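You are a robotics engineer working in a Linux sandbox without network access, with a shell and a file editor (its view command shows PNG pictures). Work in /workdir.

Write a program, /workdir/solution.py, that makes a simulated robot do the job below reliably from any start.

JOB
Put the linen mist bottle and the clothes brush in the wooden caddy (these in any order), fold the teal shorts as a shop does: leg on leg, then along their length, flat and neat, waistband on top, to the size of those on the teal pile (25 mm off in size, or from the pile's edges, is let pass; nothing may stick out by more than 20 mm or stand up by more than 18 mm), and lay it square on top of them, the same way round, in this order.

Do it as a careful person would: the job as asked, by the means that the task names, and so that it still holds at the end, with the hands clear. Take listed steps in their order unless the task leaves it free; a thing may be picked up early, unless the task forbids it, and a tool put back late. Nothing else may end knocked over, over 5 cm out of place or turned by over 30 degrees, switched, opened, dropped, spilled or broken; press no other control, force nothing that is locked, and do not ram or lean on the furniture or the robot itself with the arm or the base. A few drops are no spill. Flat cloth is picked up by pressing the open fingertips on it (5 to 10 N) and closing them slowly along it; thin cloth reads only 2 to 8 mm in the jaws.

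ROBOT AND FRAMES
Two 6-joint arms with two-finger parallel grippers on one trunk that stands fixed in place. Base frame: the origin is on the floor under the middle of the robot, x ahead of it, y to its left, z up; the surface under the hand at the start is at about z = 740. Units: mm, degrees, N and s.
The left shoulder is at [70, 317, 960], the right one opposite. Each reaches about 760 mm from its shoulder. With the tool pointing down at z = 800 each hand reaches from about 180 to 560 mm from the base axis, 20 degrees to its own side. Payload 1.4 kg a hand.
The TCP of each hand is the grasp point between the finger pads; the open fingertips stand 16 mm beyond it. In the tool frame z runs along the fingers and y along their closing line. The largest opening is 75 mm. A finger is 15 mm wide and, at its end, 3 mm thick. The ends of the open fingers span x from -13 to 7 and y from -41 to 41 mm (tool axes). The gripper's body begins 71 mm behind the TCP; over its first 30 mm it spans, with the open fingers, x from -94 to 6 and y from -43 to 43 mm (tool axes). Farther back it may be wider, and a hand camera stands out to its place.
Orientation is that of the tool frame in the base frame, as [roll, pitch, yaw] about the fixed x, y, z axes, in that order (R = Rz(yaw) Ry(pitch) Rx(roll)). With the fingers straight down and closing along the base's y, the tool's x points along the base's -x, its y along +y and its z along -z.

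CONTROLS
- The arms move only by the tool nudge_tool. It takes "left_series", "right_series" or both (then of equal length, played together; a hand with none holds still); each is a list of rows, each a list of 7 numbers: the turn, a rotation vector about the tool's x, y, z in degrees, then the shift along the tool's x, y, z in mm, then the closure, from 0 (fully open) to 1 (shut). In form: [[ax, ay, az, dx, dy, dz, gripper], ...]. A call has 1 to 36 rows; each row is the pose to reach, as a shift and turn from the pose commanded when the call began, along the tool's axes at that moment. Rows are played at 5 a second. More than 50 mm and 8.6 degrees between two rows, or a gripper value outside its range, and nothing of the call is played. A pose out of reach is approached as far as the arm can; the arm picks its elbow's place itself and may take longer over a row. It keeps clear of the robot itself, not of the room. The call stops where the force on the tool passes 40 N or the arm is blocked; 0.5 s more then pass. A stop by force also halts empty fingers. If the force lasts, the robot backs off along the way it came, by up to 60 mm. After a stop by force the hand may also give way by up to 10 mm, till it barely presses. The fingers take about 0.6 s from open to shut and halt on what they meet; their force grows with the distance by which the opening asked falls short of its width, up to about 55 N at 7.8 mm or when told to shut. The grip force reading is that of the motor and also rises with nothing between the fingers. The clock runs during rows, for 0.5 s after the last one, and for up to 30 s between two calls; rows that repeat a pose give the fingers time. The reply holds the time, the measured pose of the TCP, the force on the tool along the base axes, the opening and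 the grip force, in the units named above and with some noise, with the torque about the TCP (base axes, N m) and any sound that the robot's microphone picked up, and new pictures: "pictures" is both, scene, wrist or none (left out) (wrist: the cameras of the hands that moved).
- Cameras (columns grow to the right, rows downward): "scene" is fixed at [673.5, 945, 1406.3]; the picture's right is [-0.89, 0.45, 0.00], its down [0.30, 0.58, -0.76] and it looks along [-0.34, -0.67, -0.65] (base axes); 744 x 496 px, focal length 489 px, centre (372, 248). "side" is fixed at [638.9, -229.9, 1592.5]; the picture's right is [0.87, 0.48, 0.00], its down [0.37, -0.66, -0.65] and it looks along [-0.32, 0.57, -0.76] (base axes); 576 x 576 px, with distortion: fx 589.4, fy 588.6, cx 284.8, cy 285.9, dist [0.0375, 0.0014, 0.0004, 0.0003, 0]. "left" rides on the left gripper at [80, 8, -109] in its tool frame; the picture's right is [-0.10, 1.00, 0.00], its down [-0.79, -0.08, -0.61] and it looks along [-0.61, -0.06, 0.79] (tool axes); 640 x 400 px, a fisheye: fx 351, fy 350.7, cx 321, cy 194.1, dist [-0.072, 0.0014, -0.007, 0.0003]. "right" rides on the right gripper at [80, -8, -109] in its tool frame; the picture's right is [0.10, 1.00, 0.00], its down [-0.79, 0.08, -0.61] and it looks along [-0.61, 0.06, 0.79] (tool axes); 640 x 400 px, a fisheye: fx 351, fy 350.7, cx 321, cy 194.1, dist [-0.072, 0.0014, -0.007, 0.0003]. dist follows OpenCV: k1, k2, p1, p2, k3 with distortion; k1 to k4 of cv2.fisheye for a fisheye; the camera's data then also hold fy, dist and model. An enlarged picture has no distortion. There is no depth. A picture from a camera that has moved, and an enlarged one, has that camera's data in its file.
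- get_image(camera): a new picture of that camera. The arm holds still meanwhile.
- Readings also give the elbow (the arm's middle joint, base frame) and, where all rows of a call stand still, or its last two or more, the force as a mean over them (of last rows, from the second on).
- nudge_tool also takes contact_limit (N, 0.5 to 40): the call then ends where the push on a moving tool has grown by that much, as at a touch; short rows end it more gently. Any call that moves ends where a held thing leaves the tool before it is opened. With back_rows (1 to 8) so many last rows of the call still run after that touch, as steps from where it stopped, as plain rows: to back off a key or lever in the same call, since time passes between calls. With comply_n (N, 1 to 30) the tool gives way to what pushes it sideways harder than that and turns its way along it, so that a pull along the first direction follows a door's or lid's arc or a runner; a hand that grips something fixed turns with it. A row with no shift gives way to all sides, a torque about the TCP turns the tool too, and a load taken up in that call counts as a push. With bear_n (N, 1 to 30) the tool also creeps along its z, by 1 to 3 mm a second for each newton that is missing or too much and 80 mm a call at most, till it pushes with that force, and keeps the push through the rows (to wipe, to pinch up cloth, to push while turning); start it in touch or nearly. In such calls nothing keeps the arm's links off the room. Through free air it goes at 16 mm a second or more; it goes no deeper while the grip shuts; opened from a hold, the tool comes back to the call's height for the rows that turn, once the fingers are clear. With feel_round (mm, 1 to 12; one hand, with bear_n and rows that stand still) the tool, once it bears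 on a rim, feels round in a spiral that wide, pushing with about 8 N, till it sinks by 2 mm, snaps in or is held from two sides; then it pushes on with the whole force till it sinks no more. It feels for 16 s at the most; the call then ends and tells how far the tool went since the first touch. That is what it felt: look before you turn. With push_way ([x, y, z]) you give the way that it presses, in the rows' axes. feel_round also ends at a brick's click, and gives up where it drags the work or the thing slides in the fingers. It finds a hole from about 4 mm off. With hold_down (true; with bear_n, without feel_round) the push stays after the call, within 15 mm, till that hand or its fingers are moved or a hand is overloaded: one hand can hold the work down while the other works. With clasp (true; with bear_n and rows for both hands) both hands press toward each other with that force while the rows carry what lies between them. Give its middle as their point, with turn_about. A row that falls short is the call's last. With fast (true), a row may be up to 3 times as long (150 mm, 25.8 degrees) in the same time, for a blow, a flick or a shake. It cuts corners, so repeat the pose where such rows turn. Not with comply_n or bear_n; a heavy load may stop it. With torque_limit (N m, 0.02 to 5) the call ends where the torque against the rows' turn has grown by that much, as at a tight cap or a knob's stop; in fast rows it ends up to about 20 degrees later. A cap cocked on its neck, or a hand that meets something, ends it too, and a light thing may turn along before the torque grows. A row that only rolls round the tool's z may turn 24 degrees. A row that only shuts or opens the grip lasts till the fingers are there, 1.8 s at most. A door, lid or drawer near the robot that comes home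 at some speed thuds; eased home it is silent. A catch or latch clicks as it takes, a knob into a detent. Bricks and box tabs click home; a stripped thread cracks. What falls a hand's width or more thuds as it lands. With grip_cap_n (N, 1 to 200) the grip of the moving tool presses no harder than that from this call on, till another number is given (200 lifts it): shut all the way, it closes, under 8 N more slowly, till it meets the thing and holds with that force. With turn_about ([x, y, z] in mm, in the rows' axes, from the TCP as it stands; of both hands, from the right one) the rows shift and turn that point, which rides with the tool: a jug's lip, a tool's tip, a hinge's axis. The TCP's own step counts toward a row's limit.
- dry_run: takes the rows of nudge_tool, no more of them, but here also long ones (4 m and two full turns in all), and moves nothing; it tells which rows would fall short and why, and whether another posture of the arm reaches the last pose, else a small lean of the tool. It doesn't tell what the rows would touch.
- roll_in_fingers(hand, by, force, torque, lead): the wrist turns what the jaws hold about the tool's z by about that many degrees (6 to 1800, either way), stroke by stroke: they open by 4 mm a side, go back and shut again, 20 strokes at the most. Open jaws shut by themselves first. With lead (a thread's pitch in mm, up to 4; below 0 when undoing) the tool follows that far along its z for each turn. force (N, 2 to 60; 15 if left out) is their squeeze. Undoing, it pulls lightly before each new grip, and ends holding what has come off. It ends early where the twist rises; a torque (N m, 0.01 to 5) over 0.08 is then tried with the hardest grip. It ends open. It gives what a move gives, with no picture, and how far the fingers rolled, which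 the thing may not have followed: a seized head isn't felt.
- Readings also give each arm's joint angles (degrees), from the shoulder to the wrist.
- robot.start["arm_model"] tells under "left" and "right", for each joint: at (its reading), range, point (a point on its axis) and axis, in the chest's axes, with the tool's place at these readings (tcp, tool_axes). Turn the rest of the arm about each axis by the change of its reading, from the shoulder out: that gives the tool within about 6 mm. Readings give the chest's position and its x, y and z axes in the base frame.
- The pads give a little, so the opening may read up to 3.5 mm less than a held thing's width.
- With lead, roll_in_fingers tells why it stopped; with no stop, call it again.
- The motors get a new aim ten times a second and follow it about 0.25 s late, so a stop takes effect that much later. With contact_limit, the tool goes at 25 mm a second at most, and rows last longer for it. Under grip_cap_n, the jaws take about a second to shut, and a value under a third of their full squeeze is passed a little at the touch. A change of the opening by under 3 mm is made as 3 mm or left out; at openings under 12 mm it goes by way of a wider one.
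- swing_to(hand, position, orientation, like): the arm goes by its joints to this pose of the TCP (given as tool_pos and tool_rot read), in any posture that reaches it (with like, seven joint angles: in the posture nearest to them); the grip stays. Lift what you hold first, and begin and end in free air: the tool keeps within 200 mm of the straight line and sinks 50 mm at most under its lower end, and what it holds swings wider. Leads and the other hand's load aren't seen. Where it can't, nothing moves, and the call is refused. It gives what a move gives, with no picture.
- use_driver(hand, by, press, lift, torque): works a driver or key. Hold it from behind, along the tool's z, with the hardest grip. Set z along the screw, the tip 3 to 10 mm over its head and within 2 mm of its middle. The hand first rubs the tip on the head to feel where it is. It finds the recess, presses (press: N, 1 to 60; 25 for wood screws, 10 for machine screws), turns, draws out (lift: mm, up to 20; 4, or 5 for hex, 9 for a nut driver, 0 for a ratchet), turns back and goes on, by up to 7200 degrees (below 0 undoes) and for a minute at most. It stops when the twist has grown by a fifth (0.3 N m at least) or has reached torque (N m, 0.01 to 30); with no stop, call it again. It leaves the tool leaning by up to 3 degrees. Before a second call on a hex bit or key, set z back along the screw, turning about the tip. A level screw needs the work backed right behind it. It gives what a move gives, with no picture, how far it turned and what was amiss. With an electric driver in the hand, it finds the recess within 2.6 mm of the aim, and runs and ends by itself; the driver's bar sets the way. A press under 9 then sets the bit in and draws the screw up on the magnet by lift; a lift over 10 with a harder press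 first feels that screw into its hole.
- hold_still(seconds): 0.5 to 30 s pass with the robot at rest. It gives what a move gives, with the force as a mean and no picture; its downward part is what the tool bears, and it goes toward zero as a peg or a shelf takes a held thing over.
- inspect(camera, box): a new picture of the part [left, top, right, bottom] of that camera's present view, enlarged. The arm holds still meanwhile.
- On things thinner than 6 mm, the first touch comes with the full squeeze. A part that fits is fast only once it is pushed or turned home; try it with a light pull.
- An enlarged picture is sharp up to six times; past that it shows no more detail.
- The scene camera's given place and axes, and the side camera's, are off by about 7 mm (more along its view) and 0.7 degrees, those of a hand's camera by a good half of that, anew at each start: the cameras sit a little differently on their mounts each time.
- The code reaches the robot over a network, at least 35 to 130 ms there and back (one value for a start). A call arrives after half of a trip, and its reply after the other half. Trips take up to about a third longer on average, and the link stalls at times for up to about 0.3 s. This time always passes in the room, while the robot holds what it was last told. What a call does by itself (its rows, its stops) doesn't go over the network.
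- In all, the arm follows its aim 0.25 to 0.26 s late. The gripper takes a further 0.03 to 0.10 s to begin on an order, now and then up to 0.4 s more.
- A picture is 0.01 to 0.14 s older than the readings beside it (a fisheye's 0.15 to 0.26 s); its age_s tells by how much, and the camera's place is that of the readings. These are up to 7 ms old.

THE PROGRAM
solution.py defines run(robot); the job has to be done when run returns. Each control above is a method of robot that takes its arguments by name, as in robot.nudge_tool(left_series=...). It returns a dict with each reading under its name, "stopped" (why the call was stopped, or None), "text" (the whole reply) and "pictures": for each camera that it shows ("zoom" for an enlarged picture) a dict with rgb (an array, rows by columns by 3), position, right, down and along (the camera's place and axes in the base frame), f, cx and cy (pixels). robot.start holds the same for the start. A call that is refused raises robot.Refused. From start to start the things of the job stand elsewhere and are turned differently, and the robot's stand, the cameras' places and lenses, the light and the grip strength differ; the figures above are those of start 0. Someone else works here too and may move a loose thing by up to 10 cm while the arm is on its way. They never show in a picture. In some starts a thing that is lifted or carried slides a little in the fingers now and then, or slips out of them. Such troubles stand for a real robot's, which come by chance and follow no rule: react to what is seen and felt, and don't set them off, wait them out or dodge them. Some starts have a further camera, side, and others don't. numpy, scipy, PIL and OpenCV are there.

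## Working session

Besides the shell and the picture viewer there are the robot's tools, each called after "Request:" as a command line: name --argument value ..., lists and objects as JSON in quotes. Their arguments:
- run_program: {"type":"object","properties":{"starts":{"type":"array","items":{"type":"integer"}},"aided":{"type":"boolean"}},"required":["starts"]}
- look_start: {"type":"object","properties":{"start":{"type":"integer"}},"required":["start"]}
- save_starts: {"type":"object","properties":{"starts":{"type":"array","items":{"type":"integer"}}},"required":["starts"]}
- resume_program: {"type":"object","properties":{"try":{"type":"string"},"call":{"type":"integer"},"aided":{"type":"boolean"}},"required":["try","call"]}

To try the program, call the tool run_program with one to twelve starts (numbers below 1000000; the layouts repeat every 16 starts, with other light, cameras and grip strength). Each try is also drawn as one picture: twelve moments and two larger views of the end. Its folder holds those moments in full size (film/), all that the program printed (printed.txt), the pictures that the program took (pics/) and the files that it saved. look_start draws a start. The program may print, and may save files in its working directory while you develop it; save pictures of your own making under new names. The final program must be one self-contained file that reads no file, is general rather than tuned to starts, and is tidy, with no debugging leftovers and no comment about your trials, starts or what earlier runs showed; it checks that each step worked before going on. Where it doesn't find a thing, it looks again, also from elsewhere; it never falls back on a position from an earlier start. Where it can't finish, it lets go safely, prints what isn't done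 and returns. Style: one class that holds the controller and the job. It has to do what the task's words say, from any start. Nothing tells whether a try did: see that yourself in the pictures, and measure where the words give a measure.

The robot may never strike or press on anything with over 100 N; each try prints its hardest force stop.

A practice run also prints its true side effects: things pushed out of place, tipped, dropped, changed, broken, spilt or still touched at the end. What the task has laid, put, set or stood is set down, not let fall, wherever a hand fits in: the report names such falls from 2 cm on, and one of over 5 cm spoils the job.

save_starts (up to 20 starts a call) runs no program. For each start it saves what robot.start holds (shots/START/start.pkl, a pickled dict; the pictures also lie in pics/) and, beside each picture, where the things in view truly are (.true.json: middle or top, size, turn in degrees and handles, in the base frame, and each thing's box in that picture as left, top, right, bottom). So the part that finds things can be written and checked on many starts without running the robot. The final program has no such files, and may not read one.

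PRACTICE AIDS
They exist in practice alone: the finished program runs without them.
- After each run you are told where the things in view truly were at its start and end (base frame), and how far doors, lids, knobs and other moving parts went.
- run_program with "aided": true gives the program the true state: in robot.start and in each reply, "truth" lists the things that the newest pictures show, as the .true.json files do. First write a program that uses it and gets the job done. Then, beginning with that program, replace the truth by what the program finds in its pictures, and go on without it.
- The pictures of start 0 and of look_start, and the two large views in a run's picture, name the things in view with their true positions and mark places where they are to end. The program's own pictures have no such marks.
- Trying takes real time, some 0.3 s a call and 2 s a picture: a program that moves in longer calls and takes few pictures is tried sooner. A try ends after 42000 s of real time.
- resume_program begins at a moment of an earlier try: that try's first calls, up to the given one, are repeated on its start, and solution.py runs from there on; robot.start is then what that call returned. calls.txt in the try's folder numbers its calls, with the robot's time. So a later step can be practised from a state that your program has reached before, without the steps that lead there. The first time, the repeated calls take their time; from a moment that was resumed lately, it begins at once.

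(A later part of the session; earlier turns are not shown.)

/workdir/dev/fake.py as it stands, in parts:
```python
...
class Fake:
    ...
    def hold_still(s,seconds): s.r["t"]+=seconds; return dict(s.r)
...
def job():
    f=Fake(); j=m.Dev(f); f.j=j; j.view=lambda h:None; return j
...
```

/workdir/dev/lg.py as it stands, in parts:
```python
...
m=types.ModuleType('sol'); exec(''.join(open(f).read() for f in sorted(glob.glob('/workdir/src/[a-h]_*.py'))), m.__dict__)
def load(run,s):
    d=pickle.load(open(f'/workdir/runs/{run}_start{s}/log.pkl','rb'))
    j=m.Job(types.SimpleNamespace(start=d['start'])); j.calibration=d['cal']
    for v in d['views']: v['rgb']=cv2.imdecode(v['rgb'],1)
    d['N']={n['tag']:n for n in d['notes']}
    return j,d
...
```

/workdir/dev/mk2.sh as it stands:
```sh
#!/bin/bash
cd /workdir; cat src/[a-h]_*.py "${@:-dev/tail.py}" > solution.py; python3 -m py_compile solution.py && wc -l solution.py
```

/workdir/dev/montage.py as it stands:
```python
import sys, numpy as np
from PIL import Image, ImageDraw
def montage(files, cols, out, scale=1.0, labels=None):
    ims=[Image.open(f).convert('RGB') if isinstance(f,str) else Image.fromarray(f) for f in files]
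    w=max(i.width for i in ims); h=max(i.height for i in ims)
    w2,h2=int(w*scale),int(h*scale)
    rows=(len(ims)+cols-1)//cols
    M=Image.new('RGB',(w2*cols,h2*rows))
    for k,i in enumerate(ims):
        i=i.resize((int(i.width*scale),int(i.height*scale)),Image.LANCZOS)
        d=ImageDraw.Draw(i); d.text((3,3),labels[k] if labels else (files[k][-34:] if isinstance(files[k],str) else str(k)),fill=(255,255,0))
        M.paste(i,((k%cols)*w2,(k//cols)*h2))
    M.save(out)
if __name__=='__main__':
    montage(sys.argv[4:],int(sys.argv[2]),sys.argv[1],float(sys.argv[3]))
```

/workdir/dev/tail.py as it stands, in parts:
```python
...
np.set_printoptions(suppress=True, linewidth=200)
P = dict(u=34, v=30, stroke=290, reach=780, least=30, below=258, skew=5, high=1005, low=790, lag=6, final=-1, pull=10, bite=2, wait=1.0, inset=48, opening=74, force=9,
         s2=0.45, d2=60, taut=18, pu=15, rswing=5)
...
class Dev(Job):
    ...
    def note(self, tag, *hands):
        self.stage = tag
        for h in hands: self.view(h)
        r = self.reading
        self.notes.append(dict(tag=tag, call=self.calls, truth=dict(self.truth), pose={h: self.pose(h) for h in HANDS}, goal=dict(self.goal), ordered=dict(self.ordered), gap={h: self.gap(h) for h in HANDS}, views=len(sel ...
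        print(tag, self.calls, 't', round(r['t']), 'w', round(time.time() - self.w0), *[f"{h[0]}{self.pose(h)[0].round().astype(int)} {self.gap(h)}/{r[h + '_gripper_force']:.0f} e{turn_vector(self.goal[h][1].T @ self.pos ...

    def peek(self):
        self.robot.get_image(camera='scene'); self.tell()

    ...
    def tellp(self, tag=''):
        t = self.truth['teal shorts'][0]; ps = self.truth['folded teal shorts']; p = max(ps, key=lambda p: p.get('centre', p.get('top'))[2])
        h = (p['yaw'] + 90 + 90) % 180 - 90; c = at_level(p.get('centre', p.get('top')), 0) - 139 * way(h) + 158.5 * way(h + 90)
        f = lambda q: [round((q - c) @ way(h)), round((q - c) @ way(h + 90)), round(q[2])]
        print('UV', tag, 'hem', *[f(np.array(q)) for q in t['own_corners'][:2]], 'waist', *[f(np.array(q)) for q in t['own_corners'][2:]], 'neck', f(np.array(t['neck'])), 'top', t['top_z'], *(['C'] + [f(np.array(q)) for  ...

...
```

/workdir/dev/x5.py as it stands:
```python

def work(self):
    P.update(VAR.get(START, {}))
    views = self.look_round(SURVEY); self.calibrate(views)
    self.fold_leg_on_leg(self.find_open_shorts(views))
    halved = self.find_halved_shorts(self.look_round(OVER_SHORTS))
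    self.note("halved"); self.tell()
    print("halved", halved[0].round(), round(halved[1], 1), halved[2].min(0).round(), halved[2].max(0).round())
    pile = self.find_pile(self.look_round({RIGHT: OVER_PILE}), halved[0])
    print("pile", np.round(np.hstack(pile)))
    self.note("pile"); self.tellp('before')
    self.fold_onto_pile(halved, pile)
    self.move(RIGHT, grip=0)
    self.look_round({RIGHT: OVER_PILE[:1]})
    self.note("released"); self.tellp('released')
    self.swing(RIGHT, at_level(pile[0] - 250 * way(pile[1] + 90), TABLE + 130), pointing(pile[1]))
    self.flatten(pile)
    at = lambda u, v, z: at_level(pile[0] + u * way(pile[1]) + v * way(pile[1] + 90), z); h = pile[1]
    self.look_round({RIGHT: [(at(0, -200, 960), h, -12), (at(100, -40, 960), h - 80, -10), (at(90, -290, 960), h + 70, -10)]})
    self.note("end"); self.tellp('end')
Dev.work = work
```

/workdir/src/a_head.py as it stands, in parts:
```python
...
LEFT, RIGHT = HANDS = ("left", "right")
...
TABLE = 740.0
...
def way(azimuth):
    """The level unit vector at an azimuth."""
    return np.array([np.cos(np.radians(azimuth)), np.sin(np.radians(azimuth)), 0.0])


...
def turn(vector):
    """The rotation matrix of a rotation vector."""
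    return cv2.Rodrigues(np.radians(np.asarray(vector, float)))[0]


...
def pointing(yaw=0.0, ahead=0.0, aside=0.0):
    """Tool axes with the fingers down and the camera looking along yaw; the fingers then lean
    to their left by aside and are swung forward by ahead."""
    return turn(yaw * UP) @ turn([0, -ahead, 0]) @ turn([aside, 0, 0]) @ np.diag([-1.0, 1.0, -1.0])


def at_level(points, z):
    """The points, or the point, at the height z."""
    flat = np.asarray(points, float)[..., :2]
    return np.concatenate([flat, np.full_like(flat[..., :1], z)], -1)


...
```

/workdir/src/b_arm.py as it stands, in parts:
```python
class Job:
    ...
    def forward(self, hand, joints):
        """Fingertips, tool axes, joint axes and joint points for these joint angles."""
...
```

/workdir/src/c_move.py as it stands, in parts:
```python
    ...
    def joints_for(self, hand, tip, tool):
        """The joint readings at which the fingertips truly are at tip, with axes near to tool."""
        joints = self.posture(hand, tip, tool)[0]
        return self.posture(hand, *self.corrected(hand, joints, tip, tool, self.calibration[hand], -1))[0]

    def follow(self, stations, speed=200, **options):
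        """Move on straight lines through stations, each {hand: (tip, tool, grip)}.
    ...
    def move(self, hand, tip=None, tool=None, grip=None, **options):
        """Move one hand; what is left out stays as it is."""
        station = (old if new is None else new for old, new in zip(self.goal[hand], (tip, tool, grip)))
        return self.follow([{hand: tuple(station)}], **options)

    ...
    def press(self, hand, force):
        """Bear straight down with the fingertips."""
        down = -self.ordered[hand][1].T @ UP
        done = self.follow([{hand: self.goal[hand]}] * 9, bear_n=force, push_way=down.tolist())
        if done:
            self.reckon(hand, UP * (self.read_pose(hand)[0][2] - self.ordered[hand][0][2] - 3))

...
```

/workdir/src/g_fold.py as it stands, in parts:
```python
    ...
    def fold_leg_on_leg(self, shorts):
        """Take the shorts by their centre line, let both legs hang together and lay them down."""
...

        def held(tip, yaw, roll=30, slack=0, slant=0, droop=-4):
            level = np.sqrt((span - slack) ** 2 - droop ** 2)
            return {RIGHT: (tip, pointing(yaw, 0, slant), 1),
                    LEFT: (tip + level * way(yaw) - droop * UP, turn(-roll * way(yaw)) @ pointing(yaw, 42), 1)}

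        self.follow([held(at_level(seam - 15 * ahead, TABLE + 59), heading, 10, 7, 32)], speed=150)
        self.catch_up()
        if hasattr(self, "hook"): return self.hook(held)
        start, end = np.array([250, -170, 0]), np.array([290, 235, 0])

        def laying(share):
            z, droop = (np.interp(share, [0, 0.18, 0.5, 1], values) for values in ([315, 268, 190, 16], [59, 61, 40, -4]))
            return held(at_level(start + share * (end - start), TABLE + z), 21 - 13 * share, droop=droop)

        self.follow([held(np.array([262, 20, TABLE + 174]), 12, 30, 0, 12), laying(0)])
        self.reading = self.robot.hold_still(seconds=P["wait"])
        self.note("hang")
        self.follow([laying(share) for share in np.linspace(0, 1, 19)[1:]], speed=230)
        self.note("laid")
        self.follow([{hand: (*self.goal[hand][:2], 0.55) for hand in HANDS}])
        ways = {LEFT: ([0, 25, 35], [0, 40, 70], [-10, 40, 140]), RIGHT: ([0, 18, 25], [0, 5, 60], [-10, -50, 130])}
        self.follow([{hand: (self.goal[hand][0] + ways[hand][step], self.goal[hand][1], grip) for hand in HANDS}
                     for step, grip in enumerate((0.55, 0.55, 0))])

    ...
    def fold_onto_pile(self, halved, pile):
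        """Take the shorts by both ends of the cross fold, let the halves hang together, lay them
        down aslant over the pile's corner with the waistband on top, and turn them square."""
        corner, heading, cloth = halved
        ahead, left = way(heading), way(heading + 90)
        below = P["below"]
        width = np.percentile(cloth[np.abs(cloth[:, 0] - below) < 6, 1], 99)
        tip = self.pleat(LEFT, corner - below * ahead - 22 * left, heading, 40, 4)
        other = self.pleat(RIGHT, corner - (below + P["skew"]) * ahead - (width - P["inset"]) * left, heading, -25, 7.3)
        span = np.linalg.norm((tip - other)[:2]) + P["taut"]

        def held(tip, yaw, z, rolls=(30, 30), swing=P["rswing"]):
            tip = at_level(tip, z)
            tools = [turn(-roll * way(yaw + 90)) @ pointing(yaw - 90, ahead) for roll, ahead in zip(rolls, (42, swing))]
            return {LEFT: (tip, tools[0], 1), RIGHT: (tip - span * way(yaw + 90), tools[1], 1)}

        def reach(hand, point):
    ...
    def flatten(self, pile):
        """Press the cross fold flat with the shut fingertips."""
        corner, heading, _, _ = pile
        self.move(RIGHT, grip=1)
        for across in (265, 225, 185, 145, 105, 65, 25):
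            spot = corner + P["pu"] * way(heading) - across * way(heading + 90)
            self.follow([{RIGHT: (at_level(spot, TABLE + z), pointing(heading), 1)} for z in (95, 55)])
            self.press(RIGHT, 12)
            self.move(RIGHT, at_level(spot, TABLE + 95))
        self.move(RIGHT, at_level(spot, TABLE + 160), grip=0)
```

Request:
run_program --starts '[0,1,2,3,4,5,6,7,9,12,13,14]' --aided true

```text
start 0: the program ran to its end; ended at 86 s after 73 calls; force stops 0; side effects: shorts teal is still touched; picture: runs/055_start0/film.png
truly, at the start (base frame, mm): linen mist bottle middle [353.0, 447.0, 799.0], turned -89.0 degrees; wooden caddy top [592.0, 499.0, 746.0], turned -76.0 degrees; clothes brush middle [378.0, 565.0, 754.0], turned -31.0 degrees; teal shorts middle [458.0, 100.0, 743.0], its own corners (two of the hem, then the upper outer ends) [[220.0, 417.0, 746.0], [220.0, -217.0, 746.0], [700.0, -98.0, 747.0], [699.0, 295.0, 751.0]], the middle of its top edge [700.0, 100.0, 742.0], 100% lying open
truly, at the end (base frame, mm): linen mist bottle middle [353.0, 447.0, 799.0], turned -89.0 degrees; wooden caddy top [592.0, 499.0, 746.0], turned -76.0 degrees; clothes brush middle [378.0, 565.0, 754.0], turned -31.0 degrees; teal shorts middle [502.0, 163.0, 747.0], its own corners (two of the hem, then the upper outer ends) [[268.0, -15.0, 742.0], [274.0, -24.0, 746.0], [747.0, 118.0, 763.0], [741.0, 125.0, 745.0]], the middle of its top edge [733.0, 301.0, 775.0], 48% lying open; wooden caddy middle [592.0, 499.0, 757.0], turned -76.0 degrees

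start 1: the program ran to its end; ended at 87 s after 74 calls; force stops 0; side effects: shorts teal is still touched; picture: runs/055_start1/film.png
truly, at the start (base frame, mm): linen mist bottle middle [310.0, 467.0, 799.0], turned -114.0 degrees; wooden caddy top [531.0, 526.0, 746.0], turned -54.0 degrees; clothes brush middle [329.0, 539.0, 754.0], turned -16.0 degrees; teal shorts middle [458.0, 100.0, 743.0], its own corners (two of the hem, then the upper outer ends) [[220.0, 417.0, 746.0], [220.0, -217.0, 746.0], [700.0, -98.0, 747.0], [699.0, 295.0, 751.0]], the middle of its top edge [700.0, 100.0, 742.0], 100% lying open; wooden caddy middle [531.0, 526.0, 757.0], turned -54.0 degrees
truly, at the end (base frame, mm): linen mist bottle middle [310.0, 467.0, 799.0], turned -114.0 degrees; wooden caddy top [531.0, 526.0, 746.0], turned -54.0 degrees; clothes brush middle [329.0, 539.0, 754.0], turned -16.0 degrees; teal shorts middle [499.0, 161.0, 747.0], its own corners (two of the hem, then the upper outer ends) [[263.0, -18.0, 742.0], [272.0, -26.0, 746.0], [743.0, 118.0, 764.0], [738.0, 120.0, 746.0]], the middle of its top edge [734.0, 300.0, 770.0], 48% lying open; wooden caddy middle [531.0, 526.0, 757.0], turned -54.0 degrees

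start 2: the program ran to its end; ended at 83 s after 73 calls; force stops 0; side effects: shorts teal is still touched; picture: runs/055_start2/film.png
truly, at the start (base frame, mm): linen mist bottle middle [288.0, 453.0, 799.0], turned -79.0 degrees; wooden caddy top [581.0, 505.0, 746.0], turned -92.0 degrees; clothes brush middle [392.0, 534.0, 754.0], turned 22.0 degrees; teal shorts middle [458.0, 100.0, 743.0], its own corners (two of the hem, then the upper outer ends) [[220.0, 417.0, 746.0], [220.0, -217.0, 746.0], [700.0, -98.0, 747.0], [699.0, 295.0, 751.0]], the middle of its top edge [700.0, 100.0, 742.0], 100% lying open; wooden caddy middle [581.0, 505.0, 757.0], turned -92.0 degrees
truly, at the end (base frame, mm): linen mist bottle middle [288.0, 453.0, 799.0], turned -79.0 degrees; wooden caddy top [581.0, 505.0, 746.0], turned -92.0 degrees; clothes brush middle [392.0, 534.0, 754.0], turned 22.0 degrees; teal shorts middle [492.0, 159.0, 747.0], its own corners (two of the hem, then the upper outer ends) [[255.0, -15.0, 742.0], [261.0, -23.0, 747.0], [735.0, 110.0, 763.0], [731.0, 115.0, 746.0]], the middle of its top edge [728.0, 295.0, 768.0], 48% lying open; wooden caddy middle [581.0, 505.0, 757.0], turned -92.0 degrees

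start 3: the program ran to its end; ended at 78 s after 74 calls; force stops 0; side effects: shorts teal is still touched; picture: runs/055_start3/film.png
truly, at the start (base frame, mm): linen mist bottle middle [280.0, 467.0, 799.0], turned -96.0 degrees; wooden caddy top [535.0, 512.0, 746.0], turned -124.0 degrees; clothes brush middle [284.0, 559.0, 754.0], turned 7.0 degrees; teal shorts middle [458.0, 100.0, 743.0], its own corners (two of the hem, then the upper outer ends) [[220.0, 417.0, 746.0], [220.0, -217.0, 746.0], [700.0, -98.0, 747.0], [699.0, 295.0, 751.0]], the middle of its top edge [700.0, 100.0, 742.0], 100% lying open; wooden caddy middle [535.0, 512.0, 757.0], turned -124.0 degrees
truly, at the end (base frame, mm): linen mist bottle middle [280.0, 467.0, 799.0], turned -96.0 degrees; wooden caddy top [535.0, 512.0, 746.0], turned -124.0 degrees; clothes brush middle [284.0, 559.0, 754.0], turned 7.0 degrees; teal shorts middle [471.0, 89.0, 784.0], its own corners (two of the hem, then the upper outer ends) [[233.0, -53.0, 741.0], [236.0, -73.0, 763.0], [709.0, 51.0, 742.0], [665.0, 132.0, 745.0]], the middle of its top edge [709.0, 203.0, 851.0], 34% lying open; wooden caddy middle [535.0, 512.0, 757.0], turned -124.0 degrees

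start 4: the program ran to its end; ended at 81 s after 73 calls; force stops 0; side effects: shorts teal is still touched; picture: runs/055_start4/film.png
truly, at the start (base frame, mm): linen mist bottle middle [400.0, 465.0, 799.0], turned -82.0 degrees; wooden caddy top [556.0, 512.0, 746.0], turned -114.0 degrees; clothes brush middle [377.0, 578.0, 754.0], turned 20.0 degrees; teal shorts middle [458.0, 100.0, 743.0], its own corners (two of the hem, then the upper outer ends) [[220.0, 417.0, 746.0], [220.0, -217.0, 746.0], [700.0, -98.0, 747.0], [699.0, 295.0, 751.0]], the middle of its top edge [700.0, 100.0, 742.0], 100% lying open; wooden caddy middle [556.0, 512.0, 757.0], turned -114.0 degrees
truly, at the end (base frame, mm): linen mist bottle middle [400.0, 465.0, 799.0], turned -82.0 degrees; wooden caddy top [556.0, 512.0, 746.0], turned -114.0 degrees; clothes brush middle [377.0, 578.0, 754.0], turned 20.0 degrees; teal shorts middle [498.0, 162.0, 748.0], its own corners (two of the hem, then the upper outer ends) [[267.0, -19.0, 742.0], [268.0, -22.0, 749.0], [742.0, 113.0, 758.0], [738.0, 130.0, 744.0]], the middle of its top edge [727.0, 300.0, 776.0], 47% lying open; wooden caddy middle [556.0, 512.0, 757.0], turned -114.0 degrees

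start 5: the program ran to its end; ended at 82 s after 74 calls; force stops 0; side effects: shorts teal is still touched; picture: runs/055_start5/film.png
truly, at the start (base frame, mm): linen mist bottle middle [456.0, 432.0, 799.0], turned -91.0 degrees; wooden caddy top [592.0, 512.0, 746.0], turned -68.0 degrees; clothes brush middle [263.0, 469.0, 754.0], turned -16.0 degrees; teal shorts middle [458.0, 100.0, 743.0], its own corners (two of the hem, then the upper outer ends) [[220.0, 417.0, 746.0], [220.0, -217.0, 746.0], [700.0, -98.0, 747.0], [699.0, 295.0, 751.0]], the middle of its top edge [700.0, 100.0, 742.0], 100% lying open; wooden caddy middle [592.0, 512.0, 757.0], turned -68.0 degrees
truly, at the end (base frame, mm): linen mist bottle middle [456.0, 432.0, 799.0], turned -91.0 degrees; wooden caddy top [592.0, 512.0, 746.0], turned -68.0 degrees; clothes brush middle [263.0, 469.0, 754.0], turned -16.0 degrees; teal shorts middle [499.0, 166.0, 748.0], its own corners (two of the hem, then the upper outer ends) [[263.0, -8.0, 742.0], [271.0, -19.0, 750.0], [744.0, 119.0, 761.0], [737.0, 127.0, 745.0]], the middle of its top edge [731.0, 303.0, 776.0], 47% lying open; wooden caddy middle [592.0, 512.0, 757.0], turned -68.0 degrees

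start 6: the program ran to its end; ended at 79 s after 73 calls; force stops 0; side effects: shorts teal is still touched; picture: runs/055_start6/film.png
truly, at the start (base frame, mm): linen mist bottle middle [367.0, 472.0, 799.0], turned -84.0 degrees; wooden caddy top [576.0, 516.0, 746.0], turned -61.0 degrees; clothes brush middle [351.0, 554.0, 754.0], turned -26.0 degrees; teal shorts middle [458.0, 100.0, 743.0], its own corners (two of the hem, then the upper outer ends) [[220.0, 417.0, 746.0], [220.0, -217.0, 746.0], [700.0, -98.0, 747.0], [699.0, 295.0, 751.0]], the middle of its top edge [700.0, 100.0, 742.0], 100% lying open; wooden caddy middle [576.0, 516.0, 757.0], turned -61.0 degrees
truly, at the end (base frame, mm): linen mist bottle middle [367.0, 472.0, 799.0], turned -84.0 degrees; wooden caddy top [576.0, 516.0, 746.0], turned -61.0 degrees; clothes brush middle [351.0, 554.0, 754.0], turned -26.0 degrees; teal shorts middle [500.0, 162.0, 748.0], its own corners (two of the hem, then the upper outer ends) [[269.0, -19.0, 742.0], [270.0, -22.0, 748.0], [744.0, 113.0, 757.0], [740.0, 131.0, 744.0]], the middle of its top edge [731.0, 298.0, 781.0], 47% lying open; wooden caddy middle [576.0, 516.0, 757.0], turned -61.0 degrees

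start 7: the program ran to its end; ended at 77 s after 74 calls; force stops 0; side effects: shorts teal is still touched; picture: runs/055_start7/film.png
truly, at the start (base frame, mm): linen mist bottle middle [301.0, 455.0, 799.0], turned -109.0 degrees; wooden caddy top [526.0, 516.0, 746.0], turned -63.0 degrees; clothes brush middle [266.0, 544.0, 754.0], turned -46.0 degrees; teal shorts middle [458.0, 100.0, 743.0], its own corners (two of the hem, then the upper outer ends) [[220.0, 417.0, 746.0], [220.0, -217.0, 746.0], [700.0, -98.0, 747.0], [699.0, 295.0, 751.0]], the middle of its top edge [700.0, 100.0, 742.0], 100% lying open; wooden caddy middle [526.0, 516.0, 757.0], turned -63.0 degrees
truly, at the end (base frame, mm): linen mist bottle middle [301.0, 455.0, 799.0], turned -109.0 degrees; wooden caddy top [526.0, 516.0, 746.0], turned -63.0 degrees; clothes brush middle [266.0, 544.0, 754.0], turned -46.0 degrees; teal shorts middle [501.0, 162.0, 747.0], its own corners (two of the hem, then the upper outer ends) [[267.0, -18.0, 742.0], [273.0, -24.0, 746.0], [745.0, 117.0, 762.0], [740.0, 123.0, 745.0]], the middle of its top edge [733.0, 301.0, 772.0], 48% lying open; wooden caddy middle [526.0, 516.0, 757.0], turned -63.0 degrees

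start 9: the program ran to its end; ended at 83 s after 73 calls; force stops 0; side effects: shorts teal is still touched; picture: runs/055_start9/film.png
truly, at the start (base frame, mm): linen mist bottle middle [380.0, 464.0, 799.0], turned -88.0 degrees; wooden caddy top [541.0, 495.0, 746.0], turned -97.0 degrees; clothes brush middle [281.0, 529.0, 754.0], turned -15.0 degrees; teal shorts middle [458.0, 100.0, 743.0], its own corners (two of the hem, then the upper outer ends) [[220.0, 417.0, 746.0], [220.0, -217.0, 746.0], [700.0, -98.0, 747.0], [699.0, 295.0, 751.0]], the middle of its top edge [700.0, 100.0, 742.0], 100% lying open; wooden caddy middle [541.0, 495.0, 757.0], turned -97.0 degrees
truly, at the end (base frame, mm): linen mist bottle middle [380.0, 464.0, 799.0], turned -88.0 degrees; wooden caddy top [541.0, 495.0, 746.0], turned -97.0 degrees; clothes brush middle [281.0, 529.0, 754.0], turned -15.0 degrees; teal shorts middle [459.0, 95.0, 785.0], its own corners (two of the hem, then the upper outer ends) [[212.0, -45.0, 742.0], [219.0, -55.0, 748.0], [696.0, 59.0, 758.0], [692.0, 68.0, 745.0]], the middle of its top edge [700.0, 199.0, 852.0], 32% lying open; wooden caddy middle [541.0, 495.0, 757.0], turned -97.0 degrees

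start 12: the program ran to its end; ended at 81 s after 74 calls; force stops 0; side effects: shorts teal is still touched; picture: runs/055_start12/film.png
truly, at the start (base frame, mm): linen mist bottle middle [367.0, 458.0, 799.0], turned -115.0 degrees; wooden caddy top [535.0, 533.0, 746.0], turned -56.0 degrees; clothes brush middle [363.0, 571.0, 754.0], turned -24.0 degrees; teal shorts middle [458.0, 100.0, 743.0], its own corners (two of the hem, then the upper outer ends) [[220.0, 417.0, 746.0], [220.0, -217.0, 746.0], [700.0, -98.0, 747.0], [699.0, 295.0, 751.0]], the middle of its top edge [700.0, 100.0, 742.0], 100% lying open; wooden caddy middle [535.0, 533.0, 757.0], turned -56.0 degrees
truly, at the end (base frame, mm): linen mist bottle middle [367.0, 458.0, 799.0], turned -115.0 degrees; wooden caddy top [535.0, 533.0, 746.0], turned -56.0 degrees; clothes brush middle [363.0, 571.0, 754.0], turned -24.0 degrees; teal shorts middle [501.0, 164.0, 748.0], its own corners (two of the hem, then the upper outer ends) [[265.0, -14.0, 742.0], [273.0, -22.0, 748.0], [744.0, 119.0, 764.0], [739.0, 121.0, 746.0]], the middle of its top edge [734.0, 302.0, 772.0], 49% lying open; wooden caddy middle [535.0, 533.0, 757.0], turned -56.0 degrees

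start 13: the program ran to its end; ended at 82 s after 73 calls; force stops 0; side effects: shorts teal is still touched; picture: runs/055_start13/film.png
truly, at the start (base frame, mm): linen mist bottle middle [261.0, 470.0, 799.0], turned -123.0 degrees; wooden caddy top [535.0, 484.0, 746.0], turned -84.0 degrees; clothes brush middle [367.0, 457.0, 754.0], turned -45.0 degrees; teal shorts middle [458.0, 100.0, 743.0], its own corners (two of the hem, then the upper outer ends) [[220.0, 417.0, 746.0], [220.0, -217.0, 746.0], [700.0, -98.0, 747.0], [699.0, 295.0, 751.0]], the middle of its top edge [700.0, 100.0, 742.0], 100% lying open
truly, at the end (base frame, mm): linen mist bottle middle [261.0, 470.0, 799.0], turned -123.0 degrees; wooden caddy top [535.0, 484.0, 746.0], turned -84.0 degrees; clothes brush middle [367.0, 457.0, 754.0], turned -45.0 degrees; teal shorts middle [503.0, 160.0, 748.0], its own corners (two of the hem, then the upper outer ends) [[272.0, -21.0, 742.0], [273.0, -24.0, 749.0], [747.0, 112.0, 760.0], [743.0, 127.0, 744.0]], the middle of its top edge [733.0, 298.0, 776.0], 47% lying open; wooden caddy middle [535.0, 484.0, 757.0], turned -84.0 degrees

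start 14: the program ran to its end; ended at 84 s after 74 calls; force stops 0; side effects: shorts teal is still touched; picture: runs/055_start14/film.png
truly, at the start (base frame, mm): linen mist bottle middle [365.0, 466.0, 799.0], turned -116.0 degrees; wooden caddy top [563.0, 515.0, 746.0], turned -88.0 degrees; clothes brush middle [352.0, 582.0, 754.0], turned 23.0 degrees; teal shorts middle [458.0, 100.0, 743.0], its own corners (two of the hem, then the upper outer ends) [[220.0, 417.0, 746.0], [220.0, -217.0, 746.0], [700.0, -98.0, 747.0], [699.0, 295.0, 751.0]], the middle of its top edge [700.0, 100.0, 742.0], 100% lying open; wooden caddy middle [563.0, 515.0, 757.0], turned -88.0 degrees
truly, at the end (base frame, mm): linen mist bottle middle [365.0, 466.0, 799.0], turned -116.0 degrees; wooden caddy top [563.0, 515.0, 746.0], turned -88.0 degrees; clothes brush middle [352.0, 582.0, 754.0], turned 23.0 degrees; teal shorts middle [494.0, 172.0, 751.0], its own corners (two of the hem, then the upper outer ends) [[249.0, 54.0, 741.0], [258.0, 3.0, 742.0], [737.0, 118.0, 744.0], [690.0, 210.0, 741.0]], the middle of its top edge [732.0, 300.0, 778.0], 44% lying open; wooden caddy middle [563.0, 515.0, 757.0], turned -88.0 degrees
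```

```bash
cd /workdir; for s in 0 1 2 3 4 5 6 7 9 12 13 14; do d=runs/055_start$s; echo $s $(grep -E "^crotch" $d/log.txt | awk '{print $10}') $(grep -E "RES|SHORT|Error" $d/log.txt | cut -c1-200); done;  for s in 0 1 2 3 4 5; do grep SWING runs/055_start$s/log.txt; done; grep -E "^(waist|hang)" runs/055_start0/log.txt
```

```text
0 3.4/55 RES 0 -14 hem [-6 9] -24 waist 7 118 763 below R [261. 254. 232. 238.] 4.7 3.4
1 3.8/58 RES 1 -7 hem [-9 8] -26 waist 2 118 764 below R [264. 261. 235. 243.] 6.3 3.1
2 6.1/21 RES 0 2 hem [-6 8] -23 waist 5 110 763 below R [267. 259. 231. 235.] 4.7 3.5
3 3.8/58 SHORT 73 hang right row 14 (row 14: the arm would meet the other arm; short by 23.0 mm and 1.0 degrees) RES 1 -14 hem [-3 20] -73 waist 81 51 742 below R [268. 266. 251. 247.] 4.8 2.6
4 3.8/58 RES 0 -7 hem [-1 3] -22 waist 17 113 758 below R [262. 259. 236. 234.] 4.6 3.4
5 3.7/19 RES 1 2 hem [-8 11] -19 waist 8 119 761 below R [248. 243. 236. 240.] 4.8 3.6
6 4.2/51 RES 0 -14 hem [-1 3] -22 waist 18 113 758 below R [263. 256. 231. 229.] 4.8 3.6
7 3.8/58 RES 1 -7 hem [-6 6] -24 waist 6 117 762 below R [252. 249. 237. 242.] 4.7 3.5
9 4.1/53 SHORT 72 hang right row 15 (row 15: the arm would meet the other arm; short by 18.0 mm and 0.0 degrees) RES 0 2 hem [-7 10] -55 waist 10 59 758 below R [261. 254. 242. 246.] 4.7 3.5
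12 3.3/55 RES 1 -14 hem [-8 8] -22 waist 2 119 764 below R [252. 250. 225. 236.] 7.3 3.6
13 3.8/60 RES 0 -7 hem [-1 3] -24 waist 15 112 760 below R [256. 252. 232. 231.] 4.6 3.4
14 4.2/60 RES 1 2 hem [-9 51] 3 waist 92 118 744 below R [251. 245. 227. 231.] 4.5 3.6
SWING hemB [-49 -37 -22 -16 -15 -24 -29 -32 -32 -30] waistB [ 3 12 25 27 19 16 12 11 11 15] T [-52. -22.]
SWING hemB [-33 -36 -37 -38 -38 -35 -35 -35 -36 -36] waistB [13 15 17 17 17 16 17 18 16 16] T [-53. -23.]
SWING hemB [-27 -16   1  18  34  14  21  24  24  22] waistB [14 21 29 34 36 27 28 28 27 26] T [-15.  -7.]
SWING hemB [-40 -40 -39 -38 -37 -29 -29 -30 -31 -32] waistB [15 15 14 12 12 13 13 13 13 13] T [-57. -26.]
SWING hemB [-77 -73 -55 -39 -21 -43 -41 -44 -47 -49] waistB [-3  6 20 24 23 17 17 15 12 10] T [-66. -27.]
SWING hemB [-47 -48 -50 -49 -47 -48 -49 -49 -49 -48] waistB [21 22 22 20 19 22 21 21 21 23] T [-70. -15.]
waist 58 t 74 w 575 l[677  95 745] 5.2/55 e[ 0 -3  0] r[293  86 767] 3.4/55 e[ 0  0 -1]
hang 71 t 80 w 688 l[631 -27 996] 4.7/54 e[1 0 1] r[ 252 -168 1054] 3.4/55 e[ -2 -15   1]
```

```bash
cd /workdir
cat > dev/t20.py <<'E'
from lg import *
def chain(j,h,tip,tool):
    q=j.joints_for(h,tip,tool); t,R,ax,pts=j.forward(h,q)
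    P=np.vstack([pts[1:],t-70*R[:,2]]); return np.vstack([np.linspace(a,b,12) for a,b in zip(P,P[1:])]),q
def clear(j,st):
    a,qa=chain(j,'left',*st['left'][:2]); b,qb=chain(j,'right',*st['right'][:2])
    return np.linalg.norm(a[:,None]-b,axis=-1).min()
span=422
def held(tip, yaw, roll=30, slack=0, slant=0, droop=-4):
    level = np.sqrt((span - slack) ** 2 - droop ** 2)
    return {'right': (tip, m.pointing(yaw, 0, slant), 1), 'left': (tip + level * m.way(yaw) - droop * m.UP, m.turn(-roll * m.way(yaw)) @ m.pointing(yaw, 42), 1)}
start, end = np.array([250, -170, 0]), np.array([290, 235, 0])
if __name__=='__main__':
  for s in (3,9,0):
    j,d=load('055',s); S=np.linspace(0,1,20)[8:]
    print(s,'055',[round(clear(j,held(m.at_level(start+x*(end-start),740+np.interp(x,[0,.42,1],[282,228,16])),21-13*x,droop=np.interp(x,[0,.42,1],[59,55,-4])))) for x in S])
    print(s,'old',[round(clear(j,held(m.at_level(start+x*(end-start),740+np.interp(x,[0,.18,.5,1],[315,268,190,16])),21-13*x,droop=np.interp(x,[0,.18,.5,1],[59,61,40,-4])))) for x in S])
    print(s,'new',[round(clear(j,held(m.at_level(start+x*(end-start),740+np.interp(x,[0,.42,1],[282,228,16])),19-9*x,slant=np.interp(x,[.2,1],[0,30]),droop=np.interp(x,[0,.42,1],[75,72,-4])))) for x in S])
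E
cd dev; python3 t20.py
```

```text
3 055 [182, 169, 157, 146, 135, 125, 117, 118, 119, 118, 116, 115]
3 old [180, 168, 157, 146, 136, 126, 118, 119, 120, 118, 116, 115]
3 new [206, 200, 194, 189, 184, 181, 178, 176, 175, 174, 173, 172]
9 055 [179, 167, 155, 144, 134, 126, 118, 117, 119, 120, 119, 118]
9 old [177, 166, 155, 145, 135, 127, 119, 117, 120, 121, 119, 118]
9 new [203, 197, 192, 187, 184, 181, 178, 177, 176, 176, 176, 175]
0 055 [178, 167, 156, 146, 137, 129, 123, 125, 127, 131, 131, 131]
0 old [177, 167, 157, 147, 139, 131, 124, 126, 128, 131, 132, 131]
0 new [203, 198, 193, 190, 186, 184, 183, 182, 182, 183, 183, 184]
```

```bash
cd /workdir; python3 - <<'E'
s=open('src/g_fold.py').read()
a=s.index('        if hasattr(self, "hook")'); b=s.index('        self.note("laid")')
s=s[:a]+'''
        # A brisk, nearly level start makes the hanging ends trail as they touch the table.
        stroke = [held(np.array([270 + y / 10, y, TABLE + z]), yaw, slant=slant, droop=droop) for y, z, yaw, slant, droop in (
            (-170, 315, 18, 0, 65), (-170, 280, 18, 0, 77), (-60, 255, 18, 0, 77), (50, 220, 18, 7, 75),
            (130, 135, 15.5, 14, 38), (190, 65, 13, 14, 13), (235, 16, 11, 12, -4))]
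        if P["path"]:
            self.follow([held(np.array([262, 20, TABLE + 174]), 12, 30, 0, 12), held(np.array([253, -170, TABLE + 255]), 18, droop=59)])
        self.follow([held(np.array([262, 20, TABLE + 174]), 12, 30, 0, 12), stroke[0]][P["path"]:], speed=50 if P["path"] else 200)
        self.reading = self.robot.hold_still(seconds=1.5)
        self.follow(stroke[1:2], speed=60)
        self.note("hang"); self.peek()
        self.follow(stroke[2:], speed=700, fast=True)
'''+s[b:]
s=s.replace('self.note("laid")','self.note("laid"); self.peek()')
s=s.replace('-25, 7.3)','-25, 6.8)')
a=s.index('        for across in (265'); 
s=s[:a]+'''        for along, across in [(P["pu"], across) for across in range(265, 0, -40)] + [(255, 22), (255, 105), (252, 185)]:
            spot = corner + along * way(heading) - across * way(heading + 90)
            self.follow([{RIGHT: (at_level(spot, TABLE + z), pointing(heading), 1)} for z in (95, 55)])
            self.press(RIGHT, 12)
            self.move(RIGHT, at_level(spot, TABLE + 95))
            if across == 25: self.robot.get_image(camera='scene'); self.tellp('nosed')
        self.move(RIGHT, at_level(spot, TABLE + 160), grip=0)
'''
open('src/g_fold.py','w').write(s)
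s=open('dev/tail.py').read()
s=s.replace('u=34, v=30','path=0, u=36, v=17').replace('below=258, skew=5','below=251, skew=18').replace('final=-1','final=-4').replace('pu=15','pu=19').replace('bite=2','bite=-3')
open('dev/tail.py','w').write(s)
E
cat > dev/var.py <<'E'

F = dict(path=1)
VAR = {1: F, 3: F, 7: F, 14: F, 5: F}
E
dev/mk2.sh dev/tail.py dev/var.py dev/x5.py; cd dev; python3 - <<'E'
from fake import *
A=np.array
j=job(); j.tellp=lambda *a:None; j.peek=lambda:None
import fake
o=j.robot.nudge_tool
def nt(**k):
    if k.get('fast'): print(np.round(k['right_series']).astype(int), np.round(k['left_series']).astype(int)); return dict(j.reading)
    return o(**k)
j.robot.nudge_tool=nt
j.fold_leg_on_leg((0,A([216,100,0.]),A([404,100,0.]),A([690,100,0.]),0))
E
```

```text
1019 solution.py
crotch 7 t 10 w 0 l[425 100 756] 0.0/0 e[0 0 0] r[293  38 846] 74.9/0 e[0 0 0]
seam 10 t 13 w 0 l[454 100 826] 0.0/0 e[0 0 0] r[293  97 766] 0.0/0 e[0 0 0]
waist 16 t 23 w 0 l[669 100 766] 0.0/0 e[0 0 0] r[293  97 766] 0.0/0 e[0 0 0]
hang 20 t 30 w 1 l[642 -44 946] 0.0/0 e[ 1 -1  0] r[ 253 -170 1020] 0.0/0 e[-2 -8  0]
[[   0    5    0  -41  100   34    1]
 [  -6    7    1  -80  199   77    1]
 [ -12    7    3 -101  268  167    1]
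 [ -13    6    6 -116  321  240    1]
 [ -15    3    8 -121  341  266    1]
 [ -17    0   10 -127  361  292    1]] [[  -1    0    1  -54  100    7    1]
 [  -1    0    1 -103  205   18    1]
 [   0    1    3 -122  280   50    1]
 [   1    3    5 -128  336   79    1]
 [   2    3    5 -130  356   89    1]
 [   3    4    6 -132  377   99    1]]
laid 20 t 30 w 1 l[642 -44 946] 0.0/0 e[-3 -4 -5] r[ 253 -170 1020] 0.0/0 e[ 9 -7 -8]
```

Request:
run_program --starts '[0,1,2,3,4,5,7,9,12,14]' --aided true

```text
start 0: the program ran to its end; ended at 234 s after 174 calls; force stops 0; side effects: none; picture: runs/056_start0/film.png
truly, at the start (base frame, mm): linen mist bottle middle [353.0, 447.0, 799.0], turned -89.0 degrees; wooden caddy top [592.0, 499.0, 746.0], turned -76.0 degrees; clothes brush middle [378.0, 565.0, 754.0], turned -31.0 degrees; teal shorts middle [458.0, 100.0, 743.0], its own corners (two of the hem, then the upper outer ends) [[220.0, 417.0, 746.0], [220.0, -217.0, 746.0], [700.0, -98.0, 747.0], [699.0, 295.0, 751.0]], the middle of its top edge [700.0, 100.0, 742.0], 100% lying open
truly, at the end (base frame, mm): linen mist bottle middle [353.0, 447.0, 799.0], turned -89.0 degrees; wooden caddy top [592.0, 499.0, 746.0], turned -76.0 degrees; clothes brush middle [378.0, 565.0, 754.0], turned -31.0 degrees; teal shorts middle [546.0, -386.0, 781.0], its own corners (two of the hem, then the upper outer ends) [[609.0, -554.0, 773.0], [582.0, -559.0, 774.0], [679.0, -478.0, 790.0], [675.0, -471.0, 775.0]], the middle of its top edge [710.0, -286.0, 777.0], 30% lying open; folded teal shorts middle [556.0, -411.0, 764.0], turned -100.0 degrees; folded teal shorts middle [550.0, -414.0, 748.0], turned -102.0 degrees; wooden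 caddy middle [592.0, 499.0, 757.0], turned -76.0 degrees

start 1: the program ran to its end; ended at 231 s after 175 calls; force stops 0; side effects: none; picture: runs/056_start1/film.png
truly, at the start (base frame, mm): linen mist bottle middle [310.0, 467.0, 799.0], turned -114.0 degrees; wooden caddy top [531.0, 526.0, 746.0], turned -54.0 degrees; clothes brush middle [329.0, 539.0, 754.0], turned -16.0 degrees; teal shorts middle [458.0, 100.0, 743.0], its own corners (two of the hem, then the upper outer ends) [[220.0, 417.0, 746.0], [220.0, -217.0, 746.0], [700.0, -98.0, 747.0], [699.0, 295.0, 751.0]], the middle of its top edge [700.0, 100.0, 742.0], 100% lying open; wooden caddy middle [531.0, 526.0, 757.0], turned -54.0 degrees
truly, at the end (base frame, mm): linen mist bottle middle [310.0, 467.0, 799.0], turned -114.0 degrees; wooden caddy top [531.0, 526.0, 746.0], turned -54.0 degrees; clothes brush middle [329.0, 539.0, 754.0], turned -16.0 degrees; teal shorts middle [449.0, -405.0, 781.0], its own corners (two of the hem, then the upper outer ends) [[546.0, -568.0, 776.0], [523.0, -573.0, 771.0], [595.0, -447.0, 790.0], [599.0, -442.0, 775.0]], the middle of its top edge [572.0, -257.0, 778.0], 29% lying open; folded teal shorts middle [463.0, -418.0, 764.0], turned -80.0 degrees; folded teal shorts middle [460.0, -425.0, 748.0], turned -83.0 degrees; wooden caddy middle [531.0, 526.0, 757.0], turned -54.0 degrees

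start 2: the program ran to its end; ended at 219 s after 174 calls; force stops 0; side effects: none; picture: runs/056_start2/film.png
truly, at the start (base frame, mm): linen mist bottle middle [288.0, 453.0, 799.0], turned -79.0 degrees; wooden caddy top [581.0, 505.0, 746.0], turned -92.0 degrees; clothes brush middle [392.0, 534.0, 754.0], turned 22.0 degrees; teal shorts middle [458.0, 100.0, 743.0], its own corners (two of the hem, then the upper outer ends) [[220.0, 417.0, 746.0], [220.0, -217.0, 746.0], [700.0, -98.0, 747.0], [699.0, 295.0, 751.0]], the middle of its top edge [700.0, 100.0, 742.0], 100% lying open; wooden caddy middle [581.0, 505.0, 757.0], turned -92.0 degrees
truly, at the end (base frame, mm): linen mist bottle middle [288.0, 453.0, 799.0], turned -79.0 degrees; wooden caddy top [581.0, 505.0, 746.0], turned -92.0 degrees; clothes brush middle [392.0, 534.0, 754.0], turned 22.0 degrees; teal shorts middle [374.0, -389.0, 781.0], its own corners (two of the hem, then the upper outer ends) [[468.0, -545.0, 774.0], [454.0, -541.0, 773.0], [514.0, -457.0, 782.0], [514.0, -436.0, 774.0]], the middle of its top edge [506.0, -260.0, 780.0], 28% lying open; folded teal shorts middle [404.0, -412.0, 764.0], turned -84.0 degrees; folded teal shorts middle [399.0, -423.0, 748.0], turned -87.0 degrees; wooden caddy middle [581.0, 505.0, 757.0], turned -92.0 degrees

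start 3: the program ran to its end; ended at 225 s after 176 calls; force stops 0; side effects: none; picture: runs/056_start3/film.png
truly, at the start (base frame, mm): linen mist bottle middle [280.0, 467.0, 799.0], turned -96.0 degrees; wooden caddy top [535.0, 512.0, 746.0], turned -124.0 degrees; clothes brush middle [284.0, 559.0, 754.0], turned 7.0 degrees; teal shorts middle [458.0, 100.0, 743.0], its own corners (two of the hem, then the upper outer ends) [[220.0, 417.0, 746.0], [220.0, -217.0, 746.0], [700.0, -98.0, 747.0], [699.0, 295.0, 751.0]], the middle of its top edge [700.0, 100.0, 742.0], 100% lying open; wooden caddy middle [535.0, 512.0, 757.0], turned -124.0 degrees
truly, at the end (base frame, mm): linen mist bottle middle [280.0, 467.0, 799.0], turned -96.0 degrees; wooden caddy top [535.0, 512.0, 746.0], turned -124.0 degrees; clothes brush middle [284.0, 559.0, 754.0], turned 7.0 degrees; teal shorts middle [555.0, -404.0, 782.0], its own corners (two of the hem, then the upper outer ends) [[648.0, -555.0, 774.0], [623.0, -549.0, 774.0], [706.0, -471.0, 782.0], [707.0, -442.0, 774.0]], the middle of its top edge [689.0, -276.0, 783.0], 28% lying open; folded teal shorts middle [582.0, -428.0, 764.0], turned -83.0 degrees; folded teal shorts middle [577.0, -437.0, 748.0], turned -86.0 degrees; wooden caddy middle [535.0, 512.0, 757.0], turned -124.0 degrees

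start 4: the program ran to its end; ended at 234 s after 174 calls; force stops 0; side effects: none; picture: runs/056_start4/film.png
truly, at the start (base frame, mm): linen mist bottle middle [400.0, 465.0, 799.0], turned -82.0 degrees; wooden caddy top [556.0, 512.0, 746.0], turned -114.0 degrees; clothes brush middle [377.0, 578.0, 754.0], turned 20.0 degrees; teal shorts middle [458.0, 100.0, 743.0], its own corners (two of the hem, then the upper outer ends) [[220.0, 417.0, 746.0], [220.0, -217.0, 746.0], [700.0, -98.0, 747.0], [699.0, 295.0, 751.0]], the middle of its top edge [700.0, 100.0, 742.0], 100% lying open; wooden caddy middle [556.0, 512.0, 757.0], turned -114.0 degrees
truly, at the end (base frame, mm): linen mist bottle middle [400.0, 465.0, 799.0], turned -82.0 degrees; wooden caddy top [556.0, 512.0, 746.0], turned -114.0 degrees; clothes brush middle [377.0, 578.0, 754.0], turned 20.0 degrees; teal shorts middle [529.0, -360.0, 782.0], its own corners (two of the hem, then the upper outer ends) [[646.0, -501.0, 774.0], [610.0, -500.0, 774.0], [689.0, -399.0, 782.0], [686.0, -373.0, 774.0]], the middle of its top edge [643.0, -208.0, 787.0], 29% lying open; folded teal shorts middle [560.0, -382.0, 764.0], turned -76.0 degrees; folded teal shorts middle [556.0, -387.0, 748.0], turned -78.0 degrees; wooden caddy middle [556.0, 512.0, 757.0], turned -114.0 degrees

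start 5: the program ran to its end; ended at 227 s after 175 calls; force stops 0; side effects: none; picture: runs/056_start5/film.png
truly, at the start (base frame, mm): linen mist bottle middle [456.0, 432.0, 799.0], turned -91.0 degrees; wooden caddy top [592.0, 512.0, 746.0], turned -68.0 degrees; clothes brush middle [263.0, 469.0, 754.0], turned -16.0 degrees; teal shorts middle [458.0, 100.0, 743.0], its own corners (two of the hem, then the upper outer ends) [[220.0, 417.0, 746.0], [220.0, -217.0, 746.0], [700.0, -98.0, 747.0], [699.0, 295.0, 751.0]], the middle of its top edge [700.0, 100.0, 742.0], 100% lying open; wooden caddy middle [592.0, 512.0, 757.0], turned -68.0 degrees
truly, at the end (base frame, mm): linen mist bottle middle [453.0, 432.0, 799.0], turned -91.0 degrees; wooden caddy top [592.0, 512.0, 746.0], turned -68.0 degrees; clothes brush middle [263.0, 469.0, 754.0], turned -16.0 degrees; teal shorts middle [490.0, -394.0, 782.0], its own corners (two of the hem, then the upper outer ends) [[540.0, -568.0, 766.0], [516.0, -573.0, 773.0], [611.0, -485.0, 791.0], [612.0, -473.0, 774.0]], the middle of its top edge [652.0, -297.0, 779.0], 29% lying open; folded teal shorts middle [497.0, -414.0, 764.0], turned -99.0 degrees; folded teal shorts middle [491.0, -417.0, 748.0], turned -102.0 degrees; wooden caddy middle [592.0, 512.0, 757.0], turned -68.0 degrees

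start 7: the program ran to its end; ended at 224 s after 175 calls; force stops 0; side effects: none; picture: runs/056_start7/film.png
truly, at the start (base frame, mm): linen mist bottle middle [301.0, 455.0, 799.0], turned -109.0 degrees; wooden caddy top [526.0, 516.0, 746.0], turned -63.0 degrees; clothes brush middle [266.0, 544.0, 754.0], turned -46.0 degrees; teal shorts middle [458.0, 100.0, 743.0], its own corners (two of the hem, then the upper outer ends) [[220.0, 417.0, 746.0], [220.0, -217.0, 746.0], [700.0, -98.0, 747.0], [699.0, 295.0, 751.0]], the middle of its top edge [700.0, 100.0, 742.0], 100% lying open; wooden caddy middle [526.0, 516.0, 757.0], turned -63.0 degrees
truly, at the end (base frame, mm): linen mist bottle middle [301.0, 455.0, 799.0], turned -109.0 degrees; wooden caddy top [526.0, 516.0, 746.0], turned -63.0 degrees; clothes brush middle [266.0, 544.0, 754.0], turned -46.0 degrees; teal shorts middle [416.0, -375.0, 781.0], its own corners (two of the hem, then the upper outer ends) [[444.0, -560.0, 773.0], [429.0, -538.0, 774.0], [538.0, -474.0, 791.0], [540.0, -472.0, 776.0]], the middle of its top edge [590.0, -287.0, 776.0], 29% lying open; folded teal shorts middle [429.0, -401.0, 764.0], turned -99.0 degrees; folded teal shorts middle [423.0, -404.0, 748.0], turned -102.0 degrees; wooden caddy middle [526.0, 516.0, 757.0], turned -63.0 degrees

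start 9: the program ran to its end; ended at 233 s after 174 calls; force stops 0; side effects: none; picture: runs/056_start9/film.png
truly, at the start (base frame, mm): linen mist bottle middle [380.0, 464.0, 799.0], turned -88.0 degrees; wooden caddy top [541.0, 495.0, 746.0], turned -97.0 degrees; clothes brush middle [281.0, 529.0, 754.0], turned -15.0 degrees; teal shorts middle [458.0, 100.0, 743.0], its own corners (two of the hem, then the upper outer ends) [[220.0, 417.0, 746.0], [220.0, -217.0, 746.0], [700.0, -98.0, 747.0], [699.0, 295.0, 751.0]], the middle of its top edge [700.0, 100.0, 742.0], 100% lying open; wooden caddy middle [541.0, 495.0, 757.0], turned -97.0 degrees
truly, at the end (base frame, mm): linen mist bottle middle [380.0, 464.0, 799.0], turned -88.0 degrees; wooden caddy top [541.0, 495.0, 746.0], turned -97.0 degrees; clothes brush middle [281.0, 529.0, 754.0], turned -15.0 degrees; teal shorts middle [445.0, -393.0, 782.0], its own corners (two of the hem, then the upper outer ends) [[560.0, -529.0, 768.0], [547.0, -533.0, 773.0], [586.0, -441.0, 796.0], [586.0, -431.0, 775.0]], the middle of its top edge [559.0, -252.0, 780.0], 27% lying open; folded teal shorts middle [457.0, -409.0, 764.0], turned -78.0 degrees; folded teal shorts middle [455.0, -415.0, 748.0], turned -81.0 degrees; wooden caddy middle [541.0, 495.0, 757.0], turned -97.0 degrees

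start 12: the program ran to its end; ended at 234 s after 174 calls; force stops 0; side effects: none; picture: runs/056_start12/film.png
truly, at the start (base frame, mm): linen mist bottle middle [367.0, 458.0, 799.0], turned -115.0 degrees; wooden caddy top [535.0, 533.0, 746.0], turned -56.0 degrees; clothes brush middle [363.0, 571.0, 754.0], turned -24.0 degrees; teal shorts middle [458.0, 100.0, 743.0], its own corners (two of the hem, then the upper outer ends) [[220.0, 417.0, 746.0], [220.0, -217.0, 746.0], [700.0, -98.0, 747.0], [699.0, 295.0, 751.0]], the middle of its top edge [700.0, 100.0, 742.0], 100% lying open; wooden caddy middle [535.0, 533.0, 757.0], turned -56.0 degrees
truly, at the end (base frame, mm): linen mist bottle middle [367.0, 458.0, 799.0], turned -115.0 degrees; wooden caddy top [535.0, 533.0, 746.0], turned -56.0 degrees; clothes brush middle [363.0, 571.0, 754.0], turned -24.0 degrees; teal shorts middle [512.0, -381.0, 782.0], its own corners (two of the hem, then the upper outer ends) [[592.0, -541.0, 769.0], [574.0, -533.0, 773.0], [660.0, -436.0, 794.0], [660.0, -434.0, 777.0]], the middle of its top edge [646.0, -244.0, 778.0], 28% lying open; folded teal shorts middle [528.0, -382.0, 764.0], turned -83.0 degrees; folded teal shorts middle [523.0, -391.0, 748.0], turned -86.0 degrees; wooden caddy middle [535.0, 533.0, 757.0], turned -56.0 degrees

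start 14: the program ran to its end; ended at 233 s after 175 calls; force stops 0; side effects: none; picture: runs/056_start14/film.png
truly, at the start (base frame, mm): linen mist bottle middle [365.0, 466.0, 799.0], turned -116.0 degrees; wooden caddy top [563.0, 515.0, 746.0], turned -88.0 degrees; clothes brush middle [352.0, 582.0, 754.0], turned 23.0 degrees; teal shorts middle [458.0, 100.0, 743.0], its own corners (two of the hem, then the upper outer ends) [[220.0, 417.0, 746.0], [220.0, -217.0, 746.0], [700.0, -98.0, 747.0], [699.0, 295.0, 751.0]], the middle of its top edge [700.0, 100.0, 742.0], 100% lying open; wooden caddy middle [563.0, 515.0, 757.0], turned -88.0 degrees
truly, at the end (base frame, mm): linen mist bottle middle [365.0, 466.0, 799.0], turned -116.0 degrees; wooden caddy top [563.0, 515.0, 746.0], turned -88.0 degrees; clothes brush middle [352.0, 582.0, 754.0], turned 23.0 degrees; teal shorts middle [557.0, -368.0, 782.0], its own corners (two of the hem, then the upper outer ends) [[605.0, -530.0, 773.0], [589.0, -526.0, 774.0], [679.0, -486.0, 783.0], [660.0, -470.0, 774.0]], the middle of its top edge [735.0, -304.0, 775.0], 29% lying open; folded teal shorts middle [564.0, -398.0, 764.0], turned -108.0 degrees; folded teal shorts middle [564.0, -397.0, 748.0], turned -110.0 degrees; wooden caddy middle [563.0, 515.0, 757.0], turned -88.0 degrees
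```

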